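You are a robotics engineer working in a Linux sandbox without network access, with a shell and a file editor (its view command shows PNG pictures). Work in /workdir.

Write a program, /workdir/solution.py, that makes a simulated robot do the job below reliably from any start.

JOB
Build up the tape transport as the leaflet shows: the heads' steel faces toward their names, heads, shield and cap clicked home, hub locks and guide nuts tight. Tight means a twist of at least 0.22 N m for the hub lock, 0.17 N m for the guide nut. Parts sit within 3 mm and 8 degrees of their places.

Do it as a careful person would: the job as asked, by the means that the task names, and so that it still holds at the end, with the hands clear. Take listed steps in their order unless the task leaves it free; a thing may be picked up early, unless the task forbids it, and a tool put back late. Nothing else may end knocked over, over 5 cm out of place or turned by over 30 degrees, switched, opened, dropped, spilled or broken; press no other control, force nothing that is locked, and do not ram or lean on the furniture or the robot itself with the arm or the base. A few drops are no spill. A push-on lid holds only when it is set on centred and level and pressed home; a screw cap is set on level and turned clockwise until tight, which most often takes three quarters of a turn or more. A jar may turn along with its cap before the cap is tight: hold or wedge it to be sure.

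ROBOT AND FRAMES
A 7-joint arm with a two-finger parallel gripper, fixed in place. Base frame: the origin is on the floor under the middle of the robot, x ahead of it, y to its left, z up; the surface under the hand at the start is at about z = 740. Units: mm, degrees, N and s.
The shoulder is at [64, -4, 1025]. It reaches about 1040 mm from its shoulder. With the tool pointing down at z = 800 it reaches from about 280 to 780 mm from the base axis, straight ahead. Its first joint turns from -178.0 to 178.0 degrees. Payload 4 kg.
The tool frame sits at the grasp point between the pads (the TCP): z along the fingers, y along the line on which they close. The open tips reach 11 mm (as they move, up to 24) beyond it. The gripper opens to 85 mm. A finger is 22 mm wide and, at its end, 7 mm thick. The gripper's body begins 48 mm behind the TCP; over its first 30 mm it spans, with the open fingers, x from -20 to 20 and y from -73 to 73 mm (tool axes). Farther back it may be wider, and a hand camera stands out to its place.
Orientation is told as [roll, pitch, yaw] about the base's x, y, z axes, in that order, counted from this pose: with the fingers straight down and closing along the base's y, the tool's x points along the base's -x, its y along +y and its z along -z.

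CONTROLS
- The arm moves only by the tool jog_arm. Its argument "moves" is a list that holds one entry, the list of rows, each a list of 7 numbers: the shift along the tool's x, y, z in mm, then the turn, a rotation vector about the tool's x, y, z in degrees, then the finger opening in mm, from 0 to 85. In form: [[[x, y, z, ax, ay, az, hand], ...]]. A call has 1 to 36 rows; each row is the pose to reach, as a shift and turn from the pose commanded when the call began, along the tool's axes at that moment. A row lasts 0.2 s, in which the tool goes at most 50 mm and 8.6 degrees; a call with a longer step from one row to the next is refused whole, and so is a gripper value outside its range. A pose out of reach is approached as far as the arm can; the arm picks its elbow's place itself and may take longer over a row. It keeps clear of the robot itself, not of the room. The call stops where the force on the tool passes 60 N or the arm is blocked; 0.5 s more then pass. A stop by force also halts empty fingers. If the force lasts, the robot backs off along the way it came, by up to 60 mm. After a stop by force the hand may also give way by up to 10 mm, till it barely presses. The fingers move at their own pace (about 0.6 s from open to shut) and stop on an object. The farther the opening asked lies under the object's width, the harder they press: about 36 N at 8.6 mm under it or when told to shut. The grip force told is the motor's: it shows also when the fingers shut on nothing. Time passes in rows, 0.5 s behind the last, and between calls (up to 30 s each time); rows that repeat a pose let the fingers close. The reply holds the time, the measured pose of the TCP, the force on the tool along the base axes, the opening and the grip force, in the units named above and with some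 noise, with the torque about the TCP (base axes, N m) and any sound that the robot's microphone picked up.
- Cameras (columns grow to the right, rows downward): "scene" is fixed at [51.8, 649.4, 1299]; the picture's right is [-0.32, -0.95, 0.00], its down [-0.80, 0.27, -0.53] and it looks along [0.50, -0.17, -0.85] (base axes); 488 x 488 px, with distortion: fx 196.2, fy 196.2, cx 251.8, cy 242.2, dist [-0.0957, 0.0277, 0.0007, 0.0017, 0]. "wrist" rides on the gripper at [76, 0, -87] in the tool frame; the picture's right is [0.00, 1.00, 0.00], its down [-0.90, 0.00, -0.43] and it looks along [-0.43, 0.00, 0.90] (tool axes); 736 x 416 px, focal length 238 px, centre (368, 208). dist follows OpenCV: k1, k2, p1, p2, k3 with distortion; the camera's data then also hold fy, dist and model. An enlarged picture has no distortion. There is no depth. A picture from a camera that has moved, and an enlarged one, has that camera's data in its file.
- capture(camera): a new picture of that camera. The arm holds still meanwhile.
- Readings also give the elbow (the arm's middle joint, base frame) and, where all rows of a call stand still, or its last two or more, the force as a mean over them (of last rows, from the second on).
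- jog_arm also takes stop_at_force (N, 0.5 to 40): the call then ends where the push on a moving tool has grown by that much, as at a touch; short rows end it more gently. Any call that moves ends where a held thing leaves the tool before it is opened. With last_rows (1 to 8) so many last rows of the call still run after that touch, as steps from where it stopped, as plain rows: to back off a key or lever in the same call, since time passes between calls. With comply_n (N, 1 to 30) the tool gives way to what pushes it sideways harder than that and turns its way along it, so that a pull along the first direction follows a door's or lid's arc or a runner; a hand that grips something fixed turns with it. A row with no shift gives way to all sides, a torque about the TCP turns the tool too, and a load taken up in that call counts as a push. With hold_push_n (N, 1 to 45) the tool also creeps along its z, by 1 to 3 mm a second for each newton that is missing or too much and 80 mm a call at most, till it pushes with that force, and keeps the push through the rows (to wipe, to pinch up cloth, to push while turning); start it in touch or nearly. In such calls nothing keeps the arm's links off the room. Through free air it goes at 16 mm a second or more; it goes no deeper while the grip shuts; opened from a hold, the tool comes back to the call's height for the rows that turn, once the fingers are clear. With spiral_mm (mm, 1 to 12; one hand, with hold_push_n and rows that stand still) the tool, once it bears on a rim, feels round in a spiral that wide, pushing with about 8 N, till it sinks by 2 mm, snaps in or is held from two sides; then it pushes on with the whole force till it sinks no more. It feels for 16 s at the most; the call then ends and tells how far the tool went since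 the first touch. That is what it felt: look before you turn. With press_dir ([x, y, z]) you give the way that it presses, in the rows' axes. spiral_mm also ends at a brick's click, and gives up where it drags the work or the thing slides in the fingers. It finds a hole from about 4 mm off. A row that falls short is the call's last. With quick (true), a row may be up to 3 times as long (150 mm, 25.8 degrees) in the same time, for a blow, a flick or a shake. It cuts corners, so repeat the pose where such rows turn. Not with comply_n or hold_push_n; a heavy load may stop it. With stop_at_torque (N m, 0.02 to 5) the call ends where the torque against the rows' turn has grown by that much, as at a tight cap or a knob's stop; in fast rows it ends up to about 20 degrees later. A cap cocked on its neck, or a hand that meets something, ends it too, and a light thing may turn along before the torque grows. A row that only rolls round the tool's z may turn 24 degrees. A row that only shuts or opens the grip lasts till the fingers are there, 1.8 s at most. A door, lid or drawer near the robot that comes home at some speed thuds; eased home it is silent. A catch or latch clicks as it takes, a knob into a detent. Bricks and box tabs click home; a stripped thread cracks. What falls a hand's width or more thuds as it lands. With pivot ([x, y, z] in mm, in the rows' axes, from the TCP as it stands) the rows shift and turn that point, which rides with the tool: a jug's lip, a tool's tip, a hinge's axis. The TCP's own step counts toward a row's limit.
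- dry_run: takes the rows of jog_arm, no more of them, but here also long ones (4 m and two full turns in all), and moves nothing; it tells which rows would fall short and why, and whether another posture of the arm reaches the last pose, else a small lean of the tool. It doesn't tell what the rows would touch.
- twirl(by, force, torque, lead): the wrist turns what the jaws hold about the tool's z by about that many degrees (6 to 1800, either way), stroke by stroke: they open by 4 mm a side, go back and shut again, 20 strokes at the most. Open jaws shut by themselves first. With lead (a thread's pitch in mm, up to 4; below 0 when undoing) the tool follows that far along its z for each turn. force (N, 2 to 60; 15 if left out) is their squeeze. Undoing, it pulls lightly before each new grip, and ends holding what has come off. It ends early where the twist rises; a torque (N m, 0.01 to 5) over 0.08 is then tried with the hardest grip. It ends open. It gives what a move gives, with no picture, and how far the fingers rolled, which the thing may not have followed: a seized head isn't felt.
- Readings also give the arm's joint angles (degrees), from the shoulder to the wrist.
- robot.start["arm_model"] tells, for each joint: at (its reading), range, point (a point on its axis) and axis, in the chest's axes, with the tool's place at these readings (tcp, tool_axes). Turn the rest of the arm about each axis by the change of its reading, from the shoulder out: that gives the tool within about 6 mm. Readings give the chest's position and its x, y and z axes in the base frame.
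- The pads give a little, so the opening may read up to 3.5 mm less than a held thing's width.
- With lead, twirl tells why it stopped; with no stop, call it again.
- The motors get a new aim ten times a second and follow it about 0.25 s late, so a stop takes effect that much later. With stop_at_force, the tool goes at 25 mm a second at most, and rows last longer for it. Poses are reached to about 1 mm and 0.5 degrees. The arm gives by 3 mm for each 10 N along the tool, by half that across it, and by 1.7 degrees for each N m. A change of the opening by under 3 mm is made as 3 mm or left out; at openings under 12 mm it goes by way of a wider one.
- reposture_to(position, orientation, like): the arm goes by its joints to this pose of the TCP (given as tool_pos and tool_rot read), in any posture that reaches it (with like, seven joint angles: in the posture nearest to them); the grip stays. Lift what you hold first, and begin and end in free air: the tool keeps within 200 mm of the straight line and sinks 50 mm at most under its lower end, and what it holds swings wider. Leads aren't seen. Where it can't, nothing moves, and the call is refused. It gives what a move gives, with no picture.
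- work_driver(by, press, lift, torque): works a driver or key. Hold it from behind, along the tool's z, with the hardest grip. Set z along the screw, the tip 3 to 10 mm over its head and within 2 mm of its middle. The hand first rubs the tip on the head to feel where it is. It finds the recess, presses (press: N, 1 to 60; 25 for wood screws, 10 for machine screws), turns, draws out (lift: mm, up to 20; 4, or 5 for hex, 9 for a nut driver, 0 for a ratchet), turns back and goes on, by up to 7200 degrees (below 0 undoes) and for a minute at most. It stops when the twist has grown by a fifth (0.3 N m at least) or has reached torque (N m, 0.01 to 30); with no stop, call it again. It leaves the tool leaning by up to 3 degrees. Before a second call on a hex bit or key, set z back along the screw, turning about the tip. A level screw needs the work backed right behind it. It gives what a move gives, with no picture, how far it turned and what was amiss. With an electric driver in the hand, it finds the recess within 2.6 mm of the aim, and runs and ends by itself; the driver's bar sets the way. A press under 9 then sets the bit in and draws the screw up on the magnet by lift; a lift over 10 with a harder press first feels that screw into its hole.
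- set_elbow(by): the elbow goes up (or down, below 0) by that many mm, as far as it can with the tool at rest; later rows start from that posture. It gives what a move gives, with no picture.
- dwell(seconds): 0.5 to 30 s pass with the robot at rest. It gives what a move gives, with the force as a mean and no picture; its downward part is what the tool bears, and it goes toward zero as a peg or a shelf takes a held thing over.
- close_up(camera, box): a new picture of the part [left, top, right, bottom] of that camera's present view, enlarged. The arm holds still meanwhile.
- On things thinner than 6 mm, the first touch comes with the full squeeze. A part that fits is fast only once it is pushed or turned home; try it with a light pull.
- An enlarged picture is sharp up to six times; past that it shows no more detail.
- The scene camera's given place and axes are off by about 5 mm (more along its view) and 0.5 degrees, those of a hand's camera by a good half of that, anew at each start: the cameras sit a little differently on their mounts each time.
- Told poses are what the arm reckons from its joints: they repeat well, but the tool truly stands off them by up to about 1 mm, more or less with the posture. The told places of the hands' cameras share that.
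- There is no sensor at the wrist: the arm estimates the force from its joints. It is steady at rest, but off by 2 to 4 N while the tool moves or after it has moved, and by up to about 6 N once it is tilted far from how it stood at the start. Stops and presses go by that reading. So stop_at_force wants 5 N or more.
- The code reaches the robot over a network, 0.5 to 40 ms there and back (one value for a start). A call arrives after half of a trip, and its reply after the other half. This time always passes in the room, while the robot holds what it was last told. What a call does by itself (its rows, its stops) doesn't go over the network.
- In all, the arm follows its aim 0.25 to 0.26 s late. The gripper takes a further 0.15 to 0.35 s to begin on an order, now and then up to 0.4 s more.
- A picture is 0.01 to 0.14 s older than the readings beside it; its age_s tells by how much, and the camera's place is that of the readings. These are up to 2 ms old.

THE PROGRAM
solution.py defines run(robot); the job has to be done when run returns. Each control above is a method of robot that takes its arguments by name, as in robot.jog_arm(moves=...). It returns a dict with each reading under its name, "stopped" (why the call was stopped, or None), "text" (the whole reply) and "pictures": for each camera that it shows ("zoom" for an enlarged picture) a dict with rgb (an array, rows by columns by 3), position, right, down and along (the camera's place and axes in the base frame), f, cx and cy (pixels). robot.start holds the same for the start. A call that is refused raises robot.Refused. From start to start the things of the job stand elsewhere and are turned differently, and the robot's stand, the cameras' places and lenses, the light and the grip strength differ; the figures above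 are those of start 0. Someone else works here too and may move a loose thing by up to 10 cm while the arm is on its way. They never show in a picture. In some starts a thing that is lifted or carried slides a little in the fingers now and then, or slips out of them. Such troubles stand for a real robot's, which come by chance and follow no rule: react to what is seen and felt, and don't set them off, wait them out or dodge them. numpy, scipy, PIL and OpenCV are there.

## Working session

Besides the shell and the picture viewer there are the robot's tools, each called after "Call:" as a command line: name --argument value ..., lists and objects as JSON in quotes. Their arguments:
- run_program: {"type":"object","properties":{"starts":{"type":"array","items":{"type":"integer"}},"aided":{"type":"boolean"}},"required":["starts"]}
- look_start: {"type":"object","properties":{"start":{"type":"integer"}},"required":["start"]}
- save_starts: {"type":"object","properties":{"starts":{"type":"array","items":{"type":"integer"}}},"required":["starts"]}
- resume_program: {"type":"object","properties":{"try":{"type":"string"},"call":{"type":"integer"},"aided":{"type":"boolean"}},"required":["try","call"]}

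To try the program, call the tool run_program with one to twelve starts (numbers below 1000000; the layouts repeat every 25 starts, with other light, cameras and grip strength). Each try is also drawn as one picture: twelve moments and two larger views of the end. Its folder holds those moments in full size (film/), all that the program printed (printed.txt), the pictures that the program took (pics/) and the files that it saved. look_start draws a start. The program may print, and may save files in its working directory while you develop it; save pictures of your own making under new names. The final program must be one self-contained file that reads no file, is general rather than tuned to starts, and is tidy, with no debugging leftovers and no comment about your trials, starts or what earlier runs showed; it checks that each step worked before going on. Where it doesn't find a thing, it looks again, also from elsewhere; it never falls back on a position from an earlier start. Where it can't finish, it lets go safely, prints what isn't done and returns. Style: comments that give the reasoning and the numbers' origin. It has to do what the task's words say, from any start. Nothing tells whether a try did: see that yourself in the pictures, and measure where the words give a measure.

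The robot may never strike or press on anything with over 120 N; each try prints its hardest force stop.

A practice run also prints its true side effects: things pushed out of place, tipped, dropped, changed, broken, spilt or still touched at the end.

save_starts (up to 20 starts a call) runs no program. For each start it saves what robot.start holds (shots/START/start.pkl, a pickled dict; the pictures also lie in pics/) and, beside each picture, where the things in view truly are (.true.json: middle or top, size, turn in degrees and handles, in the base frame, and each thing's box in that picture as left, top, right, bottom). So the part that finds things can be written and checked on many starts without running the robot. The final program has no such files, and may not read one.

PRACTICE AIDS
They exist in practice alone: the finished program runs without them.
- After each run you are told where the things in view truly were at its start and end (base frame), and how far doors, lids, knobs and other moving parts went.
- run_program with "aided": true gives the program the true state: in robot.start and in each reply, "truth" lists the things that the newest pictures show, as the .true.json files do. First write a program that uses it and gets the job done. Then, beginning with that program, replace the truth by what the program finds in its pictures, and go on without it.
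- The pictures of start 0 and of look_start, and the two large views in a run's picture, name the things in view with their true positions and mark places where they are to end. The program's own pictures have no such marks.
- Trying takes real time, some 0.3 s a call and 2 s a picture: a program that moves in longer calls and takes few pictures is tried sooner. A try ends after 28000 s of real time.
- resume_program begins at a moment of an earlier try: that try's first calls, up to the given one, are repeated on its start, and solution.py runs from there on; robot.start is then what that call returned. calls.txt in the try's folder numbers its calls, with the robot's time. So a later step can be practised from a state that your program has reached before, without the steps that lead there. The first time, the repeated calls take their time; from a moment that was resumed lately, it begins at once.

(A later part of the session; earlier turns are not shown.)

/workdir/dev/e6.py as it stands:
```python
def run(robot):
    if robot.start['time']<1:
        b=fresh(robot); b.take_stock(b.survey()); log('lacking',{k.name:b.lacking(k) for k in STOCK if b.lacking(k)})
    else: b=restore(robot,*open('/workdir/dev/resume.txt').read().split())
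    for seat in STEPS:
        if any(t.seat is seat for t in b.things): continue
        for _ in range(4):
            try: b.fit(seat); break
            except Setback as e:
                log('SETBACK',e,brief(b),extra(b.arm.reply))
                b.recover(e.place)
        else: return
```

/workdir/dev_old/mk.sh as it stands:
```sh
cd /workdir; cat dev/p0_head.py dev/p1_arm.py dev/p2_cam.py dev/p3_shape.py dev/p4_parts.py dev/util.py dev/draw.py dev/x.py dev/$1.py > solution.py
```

```bash
cd /workdir; d=$(ls -d runs/* | tail -1); echo $d; grep -v "review\|  close\|  down\|  grip" $d/log.txt | cut -c1-170
```

```text
runs/030_start13
erase head inspect 2 0.55 rival 0.43 (was 0.39) [250.07 526.3  757.93] moved [-0.03  0.22 -0.89] up [ 1. -0.  0.] d001_inspect t=538 call=179 F=[0.4 1.  0.2] w=85.2 
  plan c=7.4 lean 45/45 t=24 open=39 to deck hold [  7.78  -1.    30.95 166.3   -0.   -68.88]
  last 0.30 [ 0.1  -0.09  0.  ] d002_last
  hold 0.60 [ 0.58 -0.08  0.  ] [-0.01 -1.19  0.  ] d003_hold t=565 call=189 F=[ 0.4  1.1 -1.4] w=23.5 
  locate 0.25 [ 3.33 -1.82 -0.07  0.   -0.02 -0.41] d004_locate
  put left 6.0 [-0.27 -1.25  6.03] t=572 call=195 F=[-0.5 -0.2 -0.7] w=23.5 stopped in row 7: the force on the tool changed by as much as was asked; th 
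  press [ 0.45 -1.25 -0.29] t=577 call=196 F=[-3.6 -5.8 14.6] w=23.5  heard: snap
  verify 0.66 [ 0.49 -0.86  0.35  2.09  1.02  2.22] [0.65 0.66 0.51 0.22] d005_verify
  DONE t=591 call=204 F=[0.2 0.8 0.1] w=85.2 
record head inspect 2 0.76 rival 0.45 (was 0.61) [222.74 350.11 748.63] moved [ 0.22 -0.33  0.24] up [ 0.84 -0.    0.55] d006_inspect t=599 call=208 F=[-0.9  0.2  1. ] w=
  plan c=4.2 lean 27/30 t=24 open=39 to deck hold [ -2.     1.    31.45   0.   150.     0.  ]
  last 0.75 [-0.16  0.29 -0.  ] d007_last
  hold 0.65 [ 2.58 -0.16 -0.  ] [-0.01 -0.39 -0.08] d008_hold t=617 call=216 F=[-0.3  1.3 -0.7] w=23.5 
  locate 0.56 [-0.38 -0.8  -0.06 -0.01  0.    1.46] d009_locate
  put left 6.4 [0.32 0.47 6.4 ] t=620 call=219 F=[0.6 1.7 1.1] w=23.5 stopped in row 8: the force on the tool changed by as much as was asked; th 
  press [-0.28  0.8   0.33] t=625 call=220 F=[-1.5 -0.4 16.9] w=23.5  heard: snap
  verify 0.80 [ 0.39  0.4   0.31  0.49  1.03 -0.6 ] [0.79 0.8  0.69 0.23] d010_verify
  DONE t=636 call=226 F=[-0.5  0.6  0.3] w=84.7 
play head inspect 2 0.64 rival 0.50 (was 0.67) [202.95 515.05 757.92] moved [-0.29  1.48 -0.59] up [ 1. -0.  0.] d011_inspect t=645 call=230 F=[0.8 0.9 0.3] w=84.7 
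  plan c=10.7 lean 7/8 t=29 open=44 to mat hold [ -3.5   -7.4   21.07 -65.57  74.77  74.77]
  last 0.77 [-0.55 -0.43 -0.  ] d012_last
  hold 0.79 [ 0.86 -0.16  0.01] [ 0.    1.15 -0.  ] d013_hold t=668 call=238 F=[-0.8 -0.1 -0.4] w=28.8 
  put left 0.1 [0.22 0.25 0.13] t=674 call=243 F=[0.3 0.5 1.1] w=28.8  
play head inspect 2 0.70 rival 0.55 (was 0.64) [351.7  545.89 757.92] moved [ 0.62 -1.54  0.03] up [ 1. -0.  0.] d014_inspect t=683 call=249 F=[ 1.1  4.4 -2.3] w=85.2 
  plan c=5.8 lean 67/22 t=24 open=39 to deck hold [  0.71  -1.    29.59 176.54  -0.   -35.12]
  last 0.79 [-0.36  0.09 -0.  ] d015_last
  hold 0.74 [1.09 0.05 0.01] [ 0.03  1.24 -0.12] d016_hold t=701 call=257 F=[-0.8  1.6 -0.4] w=23.5 
  locate 0.56 [ 0.04  0.21 -0.1  -0.   -0.01  0.21] d017_locate
  put left 6.0 [0.29 0.4  5.99] t=706 call=261 F=[0.3 0.5 1.1] w=23.5 stopped in row 9: the force on the tool changed by as much as was asked; th 
  press [ 0.31  0.69 -0.01] t=711 call=262 F=[-1.7 -0.7 16.1] w=23.5  heard: snap
  verify 0.76 [ 0.   -0.27  0.61 -0.92  0.38 -0.38] [0.76 0.76 0.64 0.35] d018_verify
  DONE t=721 call=268 F=[-0.4  1.6  0. ] w=84.7 
shield inspect 2 0.85 rival 0.34 (was 0.81) [618.69  45.37 748.02] moved [0.93 0.71 3.24] up [-0.   -0.01  1.  ] d019_inspect t=732 call=274 F=[ 0.  -0.3  0.2] w=84.7 
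  plan c=1.3 lean 0/0 t=34 open=49 to deck hold [  0.    0.   24.6   0.  180.    0. ]
  last 0.78 [-0.51  0.65 -0.01] d020_last
  hold 0.69 [-0.86 -0.61  0.01] [-0.03 -1.92  0.37] d021_hold t=747 call=282 F=[-1.3  0.   0.7] w=34.1 
  locate 0.68 [-0.15 -0.21 -0.15 -0.01 -0.    0.04] d022_locate
  put left 10.1 [ 0.18  0.62 10.05] t=753 call=288 F=[ 0.1  1.8 -1.2] w=34.1 stopped in row 5: the force on the tool changed by as much as was asked; th 
  press [-0.82  0.68  2.66] t=758 call=289 F=[-2.7  0.5 11.9] w=34.1  
  verify 0.80 [ 0.47 -0.07  0.46  2.84 -0.13  0.19] [0.8  0.73 0.71 0.73] d023_verify
  DONE t=770 call=297 F=[-0.2  1.  -0.1] w=85.2 
guide flange inspect 2 0.75 rival 0.00 (was 0.79) [306.91 466.02 748.21] moved [ 0.18  0.4  -0.06] up [-0. -0.  1.] d024_inspect t=778 call=301 F=[-1.4  1.3  0.3] w=85.2 
  plan c=0.9 lean 0/0 t=32 open=47 to deck hold [  0.    0.   24.8   0.  180.    0. ]
  last 0.82 [-0.01 -0.27 -0.  ] d025_last
  hold 0.79 [ 1.72 -0.23 -0.  ] [-0.   0.9  0. ] d026_hold t=793 call=309 F=[-0.6 -0.3  1.1] w=30.7 
  locate 0.68 [ 0.19 -0.09 -0.01  0.01 -0.   -0.28] d027_locate
  put left 0.1 [-0.39  0.05  0.07] t=807 call=316 F=[-2.9  2.3  2.9] w=30.7  
  verify 0.81 [ 0.53 -0.75  0.57 -0.83  0.53 -0.  ] [0.81 0.81 0.47 0.46 0.45 0.3  0.3  0.25 0.26 0.25 0.22 0.17 0.17 0.17 0.1  0.13] d028_verify
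  DONE t=819 call=324 F=[-0.6  1.2 -0.6] w=85.2 
guide flange inspect 2 0.73 rival 0.00 (was 0.72) [656.81 126.11 748.22] moved [ 0.42  0.44 -0.87] up [ 0. -0.  1.] d029_inspect t=831 call=330 F=[ 0.3 -0.3  1. ] w=85.2 
  plan c=0.9 lean 0/0 t=32 open=47 to deck hold [  0.    0.   24.8   0.  180.    0. ]
  last 0.86 [-0.05 -0.14  0.01] d030_last
  hold 0.80 [ 0.5  -0.19  0.  ] [ 0.   -1.27  0.  ] d031_hold t=843 call=338 F=[0.3 1.3 0.7] w=31.7 
  locate 0.66 [ 0.08  0.26 -0.01  0.01  0.01  0.37] d032_locate
  put left -0.2 [-0.38  0.52 -0.16] t=855 call=344 F=[-0.6 -0.3  4.5] w=31.7  
  verify 0.84 [ 0.03 -0.98  0.13 -0.98  0.07  0.  ] [0.84 0.84 0.48 0.48 0.47 0.31 0.26 0.24 0.21 0.18 0.12 0.14 0.14 0.12 0.08 0.09] d033_verify
  DONE t=863 call=350 F=[1.9 2.5 0.9] w=84.7 
guide sleeve inspect 2 0.82 rival 0.38 (was 0.94) [133.01 597.23 748.22] moved [ 1.8  -2.09  6.02] up [0. 0. 1.] d034_inspect t=872 call=354 F=[ 1.1  3.  -2.8] w=84.7 
  plan c=0.4 lean 0/0 t=21 open=36 to deck hold [  0.     0.    26.08   0.   180.     0.  ]
  last 0.88 [-0.05  0.16  0.01] d035_last
  hold 0.65 [ 0.76 -0.18  0.01] [-0.    0.26  0.  ] d036_hold t=886 call=362 F=[ 0.8 -0.4  1.7] w=20.9 
  locate 0.66 [-0.25 -0.49 -0.    0.01  0.01 -0.26] d037_locate
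  put left 0.3 [-0.    0.11  0.29] t=895 call=366 F=[-0.6  0.7  5. ] w=20.9  
  verify 0.62 [ 0.64  0.05  0.22  0.05 -0.61  0.  ] [0.62 0.62 0.42 0.43 0.38 0.39 0.39 0.31 0.21 0.15 0.16 0.15 0.14] d038_verify
  DONE t=905 call=372 F=[-0.9  1.7  0.9] w=85.2 
guide sleeve inspect 2 0.91 rival 0.38 (was 0.79) [888.34 175.47 744.49] moved [-0.96  0.29  4.46] up [-0.29 -0.3   0.91] d039_inspect t=914 call=376 F=[1.1 1.3 0.7] w=85
  plan c=6.1 lean 26/45 t=21 open=36 to deck hold [-12.69   0.    24.97   0.   135.     0.  ]
  last 0.81 [0.05 0.29 0.  ] d040_last
  hold 0.84 [-0.47 -0.28  0.  ] [-0.02 -0.6  -0.09] d041_hold t=928 call=384 F=[0.9 1.2 0.3] w=20.9 
  locate 0.70 [ 0.1   0.09 -0.01 -0.01 -0.    0.27] d042_locate
  put left 22.6 [-0.54  0.29 22.57] t=937 call=390 F=[0.1 3.7 1.9] w=20.9 stopped in row 17: the force on the tool changed by as much as was asked; t 
  verify 0.63 [-0.06 -0.06 -0.38  1.59  0.16 -0.  ] [0.63 0.63 0.42 0.42 0.33 0.35 0.27 0.21 0.15 0.1  0.07 0.05 0.05] d043_verify
  DONE t=947 call=396 F=[2.8 2.8 0.1] w=85.2 
guide flange inspect 2 0.75 rival 0.00 (was 0.79) [272.27 577.97 748.23] moved [ 0.21 -0.01 -0.13] up [-0.  0.  1.] d044_inspect t=955 call=400 F=[ 1.7  2.7 -2.4] w=85.2 
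  plan c=0.9 lean 0/0 t=32 open=47 to deck hold [  0.    0.   24.8   0.  180.    0. ]
  last 0.82 [0.22 0.33 0.01] d045_last
  hold 0.81 [ 0.85 -0.34 -0.  ] [ 0.    0.83 -0.  ] d046_hold t=967 call=408 F=[-0.8  0.3  1.9] w=31.9 
  locate 0.61 [ 0.01 -0.22 -0.01  0.01 -0.   -0.28] d047_locate
  put left 0.4 [-0.18  0.34  0.36] t=974 call=412 F=[-1.1  0.5  4.4] w=31.9  
  verify 0.86 [ 0.33 -0.05  0.75  2.    1.87 -0.  ] [0.86 0.86 0.84 0.48 0.48 0.48 0.28 0.24] d048_verify
  DONE t=983 call=418 F=[-0.2  0.8  0.5] w=85.2 
guide flange inspect 2 0.75 rival 0.38 (was 0.79) [913.35  62.55 740.2 ] moved [0.28 0.52 0.21] up [-0. -0.  1.] d049_inspect t=992 call=422 F=[0.6 0.5 0.9] w=85.2 
  plan c=4.1 lean 30/30 t=32 open=47 to deck hold [ -9.     0.    25.51   0.   150.     0.  ]
  last 0.80 [0.17 0.57 0.  ] d050_last
  hold 0.93 [-0.42 -0.21 -0.  ] [-0.01 -0.13 -0.01] d051_hold t=1006 call=430 F=[ 0.7  1.9 -0.1] w=31.2 
  locate 0.75 [ 0.13  0.46  0.04 -0.   -0.    0.15] d052_locate
  put left -0.3 [-0.64  0.25 -0.31] t=1016 call=436 F=[0.  1.4 3.5] w=31.2  
  verify 0.85 [ 0.28  0.12  0.18  1.89 -0.44 -0.  ] [0.85 0.84 0.39 0.38 0.38 0.19 0.11 0.09] d053_verify
  DONE t=1027 call=442 F=[-0.4 -0.2  0.4] w=85.2 
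guide nut inspect 2 0.72 rival 0.00 (was 0.81) [198.5 645.8 748.2] moved [-0.12 -0.06 -0.02] up [ 0. -0.  1.] d054_inspect t=1034 call=446 F=[ 1.6  3.4 -3.3] w=85.2 
  plan c=0.6 lean 0/0 t=24.5 open=39.5 to deck hold [  0.     0.    26.89   0.   180.     0.  ]
  last 0.76 [ 0.13 -0.11  0.  ] d055_last
  hold 0.78 [ 1.12 -0.19 -0.01] [-0.    0.95  0.  ] d056_hold t=1048 call=454 F=[ 0.9 -0.6  0.3] w=24.7 
  locate 0.63 [-0.24  0.08 -0.03  0.02  0.   -0.12] d057_locate
  put left 6.5 [-0.57  0.51  6.53] t=1056 call=460 F=[-1.8  2.3  1.4] w=24.7 stopped in row 12: the force on the tool changed by as much as was asked; t 
  screw [-0.27  0.35  4.15] t=1119 call=461 F=[-0.3  0.4  0. ] w=37.2  fingers rolled: 910.0 | strokes: 6
  screw [-0.31 -0.36  3.15] t=1191 call=462 F=[-1.2 -0.5 -0.4] w=36.0  fingers rolled: 900.0 | strokes: 6
  screw [ 0.39 -0.19  2.63] t=1230 call=463 F=[0.2 1.2 0.9] w=36.7 the twist at the wrist rose to the torque asked for fingers rolled: 322.0 | strokes: 4
  verify 0.84 [ 0.36 -0.09  0.55  1.84 -0.78 -0.  ] [0.84 0.84 0.84 0.23 0.27] d058_verify
  DONE t=1241 call=469 F=[-0.8 -0.2  0.6] w=85.2 
guide nut inspect 2 0.73 rival 0.00 (was 0.77) [821.62 -40.91 740.21] moved [ 0.73  0.18 -2.05] up [-0. -0.  1.] d059_inspect t=1251 call=473 F=[-0.5 -0.4  0.6] w=85.2 
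  plan c=4.6 lean 15/15 t=24.5 open=39.5 to mat hold [ -5.38   0.    26.65   0.   165.     0.  ]
  last 0.72 [ 0.1  -0.52  0.  ] d060_last
SETBACK the hand met something on its way t=1264 call=480 F=[-1.5  0.   1.4] w=15.6 stopped in row 9: the held thing left the tool; the commanded pose is now t 
guide nut inspect 2 0.77 rival 0.00 (was 0.83) [662.65  77.36 748.2 ] moved [-0.12  0.21 -0.  ] up [-0.  0.  1.] d061_inspect t=1280 call=489 F=[1.3 1.9 0. ] w=85.2 
  plan c=0.6 lean 0/0 t=24.5 open=39.5 to deck hold [  0.     0.    26.89   0.   180.     0.  ]
  last 0.78 [-0.2   0.16  0.  ] d062_last
  hold 0.81 [ 0.34 -0.06 -0.  ] [-0.01 -0.53 -0.  ] d063_hold t=1293 call=497 F=[-0.2  0.6  0.5] w=24.7 
  locate 0.60 [0.29 0.07 0.02 0.   0.02 0.2 ] d064_locate
  put left 6.1 [-0.69  0.78  6.08] t=1301 call=503 F=[-1.5  1.8  2.5] w=24.7 stopped in row 12: the force on the tool changed by as much as was asked; t 
  screw [-1.17 -0.64  4.28] t=1363 call=504 F=[-1.1  0.9  1.1] w=37.7  fingers rolled: 900.0 | strokes: 6
  screw [-1.24 -0.55  2.27] t=1435 call=505 F=[-0.2 -0.1 -0.3] w=36.7  fingers rolled: 900.0 | strokes: 6
  screw [-0.53  0.55  2.07] t=1484 call=506 F=[-0.4  0.6  0.1] w=36.0 the twist at the wrist rose to the torque asked for fingers rolled: 360.0 | strokes: 5
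  verify 0.68 [ 0.12 -0.64  0.06  0.55 -2.04 -0.  ] [0.67 0.68 0.34 0.33 0.26] d065_verify
  DONE t=1491 call=512 F=[1.8 2.6 0. ] w=85.2 
pinch roller inspect 2 0.74 rival 0.28 (was 0.74) [759.54 -22.84 747.13] moved [0.47 0.31 3.13] up [-0.27  0.27  0.92] d066_inspect t=1498 call=516 F=[0.5 1.  1.1] w=85.2
  plan c=1.6 lean 6/22 t=36 open=51 to deck hold [ -6.64   0.    24.75   0.   157.5    0.  ]
  last 0.87 [-0.06 -0.01 -0.  ] d067_last
  hold 0.82 [-0.03 -0.19  0.  ] [0.   0.01 0.01] d068_hold t=1517 call=526 F=[-1.6  1.6 -0.9] w=35.3 
  locate 0.69 [-0.3  -0.08  0.07 -0.01 -0.01 -0.15] d069_locate
  put left -0.2 [ 0.16  0.39 -0.16] t=1528 call=532 F=[-0.2  0.8  4.1] w=35.3  
  verify 0.85 [ 0.58  0.38  0.65  0.39 -0.64  0.  ] [0.85 0.85 0.84 0.22 0.17 0.21 0.21 0.21 0.1  0.09] d070_verify
  DONE t=1538 call=538 F=[0.5 0.3 0.1] w=85.2 
cap inspect 2 0.82 rival 0.00 (was 0.68) [700.92 226.66 749.2 ] moved [0.26 0.27 0.02] up [-0.    0.09  1.  ] d071_inspect t=1546 call=542 F=[-0.6  0.4 -0.9] w=85.2 
  plan c=0.7 lean 5/0 t=22 open=37 to deck hold [  0.     0.    26.03   0.   180.     0.  ]
  last 0.83 [-0.11  0.21 -0.  ] d072_last
  hold 0.67 [ 0.63  0.04 -0.  ] [ 0.01  0.21 -0.  ] d073_hold t=1559 call=550 F=[-0.7 -0.2 -0.9] w=21.6 
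  locate 0.74 [ 0.11  0.25 -0.01  0.01 -0.   -0.03] d074_locate
  put left 2.7 [-0.18  0.47  2.67] t=1567 call=556 F=[-0.6 -0.5  3.1] w=21.6 stopped in row 12: the force on the tool changed by as much as was asked; t 
  press [-0.25  0.81 -1.62] t=1572 call=557 F=[-4.9 -1.5 22.1] w=21.6  heard: snap
  verify 0.86 [-0.73 -0.43  2.39 -1.42  5.31  0.02] [0.85 0.85 0.86 0.46 0.4 ] d075_verify
  DONE t=1581 call=563 F=[0.  1.2 1.1] w=84.7 
```

```bash
cd /workdir; ls; ls dev; wc -l dev/p*.py dev/dbg.py dev/e6.py; cat dev/mk.sh
```

```text
__pycache__
dev
dev_old
pics
runs
shots
solution.py
start0
view
base.py
bundle.py
dbg.py
deck0.py
deckfit.pkl
decks.pkl
draw.py
e1.py
e2.py
e3.py
e4.py
e5.py
e6.py
e7.py
k.py
lib0.py
m.py
mat0.py
mats.pkl
mk.sh
mont.py
mount3.pkl
p0_head.py
p1_arm.py
p2_cam.py
p3_shape.py
p4_parts.py
p5_find.py
p6_world.py
p7_look.py
p8_plan.py
p9_work.py
rect.py
resume.txt
t.py
t2.py
thead.py
things0.pkl
things12.pkl
things13.pkl
things16.pkl
things19.pkl
things2.pkl
things5.pkl
things7.pkl
things9.pkl
tr.py
tstock.py
util.py
x.py
   69 dev/p0_head.py
  141 dev/p1_arm.py
   95 dev/p2_cam.py
  259 dev/p3_shape.py
  188 dev/p4_parts.py
  204 dev/p5_find.py
   49 dev/p6_world.py
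  182 dev/p7_look.py
  156 dev/p8_plan.py
  238 dev/p9_work.py
   75 dev/dbg.py
   12 dev/e6.py
 1668 total
cd /workdir; cat dev/p[0-9]_*.py dev/dbg.py dev/$1.py > solution.py; python3 -m py_compile solution.py
```

```bash
cd /workdir; cat dev/p0*.py dev/p1*.py dev/p2*.py
```

```text
"""Builds up the tape transport with one arm and its wrist camera."""
import functools
import itertools
import math

import cv2
import numpy as np
from scipy import sparse
from scipy.spatial.transform import Rotation

X, Y, UP = np.eye(3)
FLIP = np.diag([-1.0, 1.0, -1.0])        # tool axes at roll = pitch = yaw = 0


def unit(v):
    v = np.asarray(v, float)
    return v / np.maximum(np.linalg.norm(v, axis=-1, keepdims=True), 1e-12)


def turn(axis, degrees):
    return Rotation.from_rotvec(unit(axis) * math.radians(degrees)).as_matrix()


def swing(a, b):
    """The shortest rotation that takes direction a to direction b."""
    axis = np.cross(a, b)
    if np.linalg.norm(axis) < 1e-9:
        axis = np.cross(a, np.eye(3)[np.argmin(np.abs(a))])
    return turn(axis, angle(a, b))


def angle(a, b):
    return math.degrees(math.acos(np.clip(unit(a) @ unit(b), -1, 1)))


def heading(degrees):
    return np.array([math.cos(math.radians(degrees)), math.sin(math.radians(degrees)), 0.0])


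def frame(R=np.eye(3), p=(0, 0, 0)):
    """A pose, or an array of poses, from rotations and places."""
    T = np.zeros(np.broadcast_shapes(np.shape(R)[:-2], np.shape(p)[:-1]) + (4, 4))
    T[..., :3, :3], T[..., :3, 3], T[..., 3, 3] = R, p, 1
    return T


def shift(x=0.0, y=0.0, z=0.0):
    return frame(p=(x, y, z))


def inv(T):
    return frame(T[:3, :3].T, -T[:3, :3].T @ T[:3, 3])


def apply(T, points):
    return np.asarray(points, float) @ T[:3, :3].T + T[:3, 3]


def twist(v):
    """A small motion: three shifts in mm, then a rotation vector in radians."""
    return frame(Rotation.from_rotvec(v[3:]).as_matrix(), v[:3])


def apart(A, B):
    """Distance (mm) and angle (degrees) between two poses."""
    cos = (np.trace(A[:3, :3].T @ B[:3, :3]) - 1) / 2
    return np.linalg.norm(A[:3, 3] - B[:3, 3]), math.degrees(math.acos(np.clip(cos, -1, 1)))


class Setback(Exception):
    """A step did not go as planned; the hand is made free and the step is begun again."""

    def __init__(self, reason, place=None):
        super().__init__(reason)
        self.place = place        # where a new look may clear the matter up


def spins(axis, degrees):
    return Rotation.from_rotvec(np.outer(np.radians(degrees), axis)).as_matrix()


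class Kinematics:
    """The arm with its elbow up, as a ball shoulder, a hinge and a ball wrist: right to about 1 cm."""

    def __init__(self, start):
        model = start["arm_model"]
        points = np.array(model["point"]) + start["chest position"]
        tcp = np.array(model["tcp"]) + start["chest position"]
        self.shoulder = np.array([points[0, 0], points[0, 1], points[1, 2]])
        self.upper = np.linalg.norm(points[3] - points[1])
        self.fore = np.linalg.norm(points[5] - points[3])
        self.hand = np.linalg.norm(tcp - points[5])

    def wrist(self, T):
        """The wrist's middle, counted from the shoulder."""
        return T[..., :3, 3] - self.hand * T[..., :3, 2] - self.shoulder

    def spare(self, T):
        return self.upper + self.fore - np.linalg.norm(self.wrist(T), axis=-1)

    def joints(self, T):
        """Joint angles for tool poses (n, 4, 4)."""
        x, y, z = self.wrist(T).T
        a, b, d = self.upper, self.fore, np.sqrt(x * x + y * y + z * z)
        q1 = np.degrees(np.arctan2(y, x))
        q2 = np.degrees(np.arctan2(np.hypot(x, y), z) - np.arccos(np.clip((a * a + d * d - b * b) / (2 * a * d), -1, 1)))
        q4 = np.degrees(np.arccos(np.clip((d * d - a * a - b * b) / (2 * a * b), -1, 1)))
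        W = (spins(UP, q1) @ spins(Y, q2 + q4)).transpose(0, 2, 1) @ T[:, :3, :3] * (-1, -1, 1)
        side = np.where(W[:, 0, 2] < -0.5 * np.hypot(W[:, 0, 2], W[:, 1, 2]), -1, 1)      # keeps joint 5 within 120
        q5 = -np.arctan2(side * W[:, 1, 2], side * W[:, 0, 2])
        q6 = side * np.arccos(np.clip(W[:, 2, 2], -1, 1))
        q7 = -np.arctan2(side * W[:, 2, 1], -side * W[:, 2, 0])
        return np.c_[q1, q2, 0 * q1, q4, np.degrees(np.c_[q5, q6, q7])]

    def poses(self, q):
        upper = spins(UP, q[:, 0]) @ spins(Y, q[:, 1])
        fore = upper @ spins(Y, q[:, 3])
        R = fore @ spins(UP, -q[:, 4]) @ spins(Y, q[:, 5]) @ spins(UP, -q[:, 6]) * (-1, -1, 1)
        return frame(R, self.shoulder + self.upper * upper[:, :, 2] + self.fore * fore[:, :, 2] + self.hand * R[:, :, 2])

    def strain(self, T):
        """A cost for each pose that grows toward the joints' ends, full stretch and a straight wrist."""
        q = np.abs(self.joints(T))
        reach = np.hypot(*self.wrist(T)[:, :2].T)
        shares = np.c_[(60 - self.spare(T)) / 48, (260 - reach) / 80, (q[:, 3] - 125) / 15, (q[:, 4] - 80) / 38,
                       (q[:, 5] - 95) / 17, (30 - q[:, 5]) / 20, (q[:, 6] - 100) / 62].clip(0)
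        return np.where(shares.max(1) > 1, np.inf, (shares ** 2).sum(1) + (q[:, 6] / 300) ** 2)


def line(A, B, step=40.0):
    """Poses from A to B in rows of at most `step` mm and 7 degrees."""
    gap, turned = apart(A, B)
    n = math.ceil(max(gap / step, turned / 7, 1e-6))
    share = np.arange(1, n + 1)[:, None] / n
    spin = Rotation.from_matrix(A[:3, :3].T @ B[:3, :3]).as_rotvec()
    return list(frame(A[:3, :3] @ Rotation.from_rotvec(share * spin).as_matrix(), A[:3, 3] + share * (B - A)[:3, 3]))


def paced(path):
    """Rows along a finely sampled path, with a gentle start and stop."""
    length = np.cumsum([0] + [max(np.divide(apart(A, B), (43, 7.6))) for A, B in zip(path, path[1:])])
    n = math.ceil(length[-1] + 1.9)
    speed = np.minimum(1, 0.35 * np.minimum(np.arange(1, n + 1), np.arange(n, 0, -1)))
    marks = np.cumsum(speed) / speed.sum() * length[-1]
    return [path[i] for i in np.searchsorted(length, marks[:-1])] + [path[-1]]


class Arm:
    """Sends the tool through poses, which are 4 x 4 frames in the base frame.

    Rows count from the pose last commanded (`aim`), which friction in the joints leaves some
    tenths of a millimetre from the measured one (`pose`).
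    """

    def __init__(self, robot):
        self.robot = robot
        self.kin = Kinematics(robot.start)
        self.opening = 85.0
        self.note(robot.start)

    def note(self, reply, aim=None):
        self.reply, self.width = reply, reply["grip_width"]
        R = Rotation.from_euler("xyz", reply["tool_rot"], degrees=True).as_matrix() @ FLIP
        self.pose = frame(R, reply["tool_pos"])
        self.aim = self.pose if aim is None or reply["stopped"] or "out of reach" in reply["text"] else aim
        return reply

    def follow(self, path, opening=None, **options):
        """Runs the rows; tells whether all of them ran."""
        self.opening = self.opening if opening is None else min(opening, 85.0)
        for poses in np.split(np.array(path), range(36, len(path), 36)):
            steps = inv(self.aim) @ poses
            rows = np.c_[steps[:, :3, 3], Rotation.from_matrix(steps[:, :3, :3]).as_rotvec(degrees=True),
                         np.full(len(steps), self.opening)]
            self.note(self.robot.jog_arm(moves=[rows.tolist()], **options), poses[-1])
            if self.aim is self.pose:
                return False
        return True

    def move(self, T, step=40.0, opening=None, **options):
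        return self.follow(line(self.aim, T, step), opening, **options)

    def grip(self, opening):
        self.follow([self.aim], opening)

    def raised(self, T, rise):
        """A pose lifted, and drawn in where that would take it out of reach."""
        T = shift(z=rise) @ T
        return frame(p=-unit(self.kin.wrist(T) * (1, 1, 0)) * max(0, 15 - self.kin.spare(T))) @ T if rise else T

    def route(self, T, rise, drop):
        """Up, over by the joints' shortest way, which rolls the wrist the right way round, and down."""
        A, B = self.raised(self.aim, rise), self.raised(T, drop)
        qa, qb = self.kin.joints(np.array([A, B]))
        over = self.kin.poses(np.linspace(qa, qb, math.ceil(np.abs(qb - qa).sum() * 3) + 2))
        return [self.aim, *line(self.aim, A, 2)], list(over[1:-1]), [B, *line(B, T, 2)]

    def lift_elbow(self):
        """Rolling the tool swings the elbow aside bit by bit; this brings it back to the top."""
        if abs(self.reply["joint angles"][2]) > 32:
            aim = self.aim
            self.note(self.robot.set_elbow(by=300))
            self.move(aim)

    def reposture(self, T):
        rpy = Rotation.from_matrix(T[:3, :3] @ FLIP).as_euler("xyz", degrees=True)
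        self.note(self.robot.reposture_to(position=T[:3, 3].tolist(), orientation=rpy.tolist(),
                                          like=self.kin.joints(T[None])[0].tolist()), T)


# The colours of the things: middle and half width of the hue (degrees), and the least saturation.
HUES = {"red": (-2, 15, 0.28), "orange": (21, 12, 0.36), "wood": (28, 14, 0.22), "brass": (51, 21, 0.26),
        "green": (138, 40, 0.08), "blue": (220, 22, 0.14)}


def ramp(value, none, full):
    return np.clip((value - none) / (full - none), 0, 1)


class View:
    """A picture with its camera; `pose` takes camera axes (right, down, along) to the base frame."""

    def __init__(self, picture, mount=np.eye(4), white=np.ones(3)):
        self.rgb = picture["rgb"]
        self.f, self.fy = picture["f"], picture.get("fy", picture["f"])
        self.centre = np.array([picture["cx"], picture["cy"]], float)
        self.dist = picture.get("dist")
        axes = Rotation.from_matrix(np.c_[picture["right"], picture["down"], picture["along"]]).as_matrix()
        self.told = frame(axes, picture["position"])
        self.pose = self.told @ mount
        self.white = white
        self.covers = []            # bodies in front of the scene, as (shape, pose)
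        self.cached = self.tints = None

    def gradients(self):
        """Colour gradients, evened out between light and shade, and the size of their grain."""
        if self.cached is None:
            image = cv2.GaussianBlur(self.rgb.astype(np.float32), (0, 0), 0.8)
            level = cv2.GaussianBlur(image.mean(2), (0, 0), 6)[..., None]
            gain = 1 / (8 * np.sqrt(level + 20) * 10)
            gx, gy = (cv2.Sobel(image, cv2.CV_32F, *d) * gain for d in ((1, 0), (0, 1)))
            grain = np.median(np.linalg.norm(gx[::3, ::3], axis=2))
            self.cached = gx, gy, max(1.2 * grain, 0.006)
        return self.cached

    def project(self, points):
        local = apply(inv(self.pose), points)
        xy = local[..., :2] / np.maximum(local[..., 2:], 1.0)
        if self.dist is not None:
            k1, k2, p1, p2, k3 = self.dist
            x, y = xy[..., 0], xy[..., 1]
            r2 = x * x + y * y
            gain = 1 + r2 * (k1 + r2 * (k2 + r2 * k3))
            xy = np.stack([x * gain + 2 * p1 * x * y + p2 * (r2 + 2 * x * x),
                           y * gain + 2 * p2 * x * y + p1 * (r2 + 2 * y * y)], -1)
        return xy * [self.f, self.fy] + self.centre - 0.5

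    def ray(self, pixels):
        xy = (np.asarray(pixels, float) + 0.5 - self.centre) / [self.f, self.fy]
        return unit(np.concatenate([xy, np.ones_like(xy[..., :1])], -1) @ self.pose[:3, :3].T)

    def inside(self, pixels, margin=1):
        h, w = self.rgb.shape[:2]
        return ((pixels >= margin) & (pixels <= np.array([w, h]) - 1 - margin)).all(-1)

    def sees(self, points, covers=()):
        """Whether points lie in the picture with none of the covers in front of them."""
        eye = self.pose[:3, 3]
        seen = self.inside(self.project(points), 3) & ((points - eye) @ self.pose[:3, 2] > 30)
        for shape, pose in (*self.covers, *covers):
            local, origin = apply(inv(pose), points[seen]), apply(inv(pose), eye)
            near = np.linalg.norm(np.cross(unit(local - origin), shape.middle - origin), axis=-1) < shape.size
            if near.any():
                near[near] = shape.hides(local[near], origin)
                seen[seen] = ~near
        return seen

    def plan(self, image, points):
        """An image of the picture's size, laid onto a grid of points (rows, columns, 3)."""
        pixels = self.project(points).astype(np.float32)
        row, column = points.shape[0] // 2, points.shape[1] // 2
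        stride = np.linalg.norm(pixels[row, column] - pixels[row, column - 1])
        if stride > 1.2:
            image = cv2.GaussianBlur(image, (0, 0), min(0.4 * stride, 5))
        return cv2.remap(image, pixels, None, cv2.INTER_LINEAR, borderMode=cv2.BORDER_REPLICATE)

    def tint(self, name):
        """How well each pixel suits a colour, from 0 to 1; `white` takes the cast out first."""
        if self.tints is None:
            image = cv2.GaussianBlur(self.rgb.astype(np.float32), (0, 0), 1.0) / self.white.astype(np.float32)
            hue, value = cv2.cvtColor(image, cv2.COLOR_RGB2HSV)[..., 0], image.max(2)
            chroma = value - image.min(2)
            small = cv2.resize(value, None, fx=0.1, fy=0.1, interpolation=cv2.INTER_AREA).clip(0, 255)
            level = cv2.resize(cv2.medianBlur(small.astype(np.uint8), 31), value.shape[::-1]) + np.float32(5)
            rich = chroma / (value + 15)
            self.tints = {key: np.exp(-(((hue - middle + 180) % 360 - 180) / width) ** 4) * ramp(rich, low, low + 0.14)
                          for key, (middle, width, low) in HUES.items()}
            self.tints["black"] = ramp(value / level, 0.85, 0.55) * ramp(chroma / level, 0.16, 0.08)
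            self.tints["steel"] = ramp(rich, 0.28, 0.18)           # mirrors the room: dark or bright
            self.tints["pale"] = self.tints["steel"] * ramp(value / level, 0.7, 1.05)
            self.tints["brass"] = np.maximum(self.tints["brass"], ramp(value - chroma / 2, 195, 220))    # or glare
            self.tints["bright"] = ramp(rich, 0.45, 0.3) * ramp(value / np.percentile(level, 20), 1.2, 1.6)
        return self.tints[name]
```

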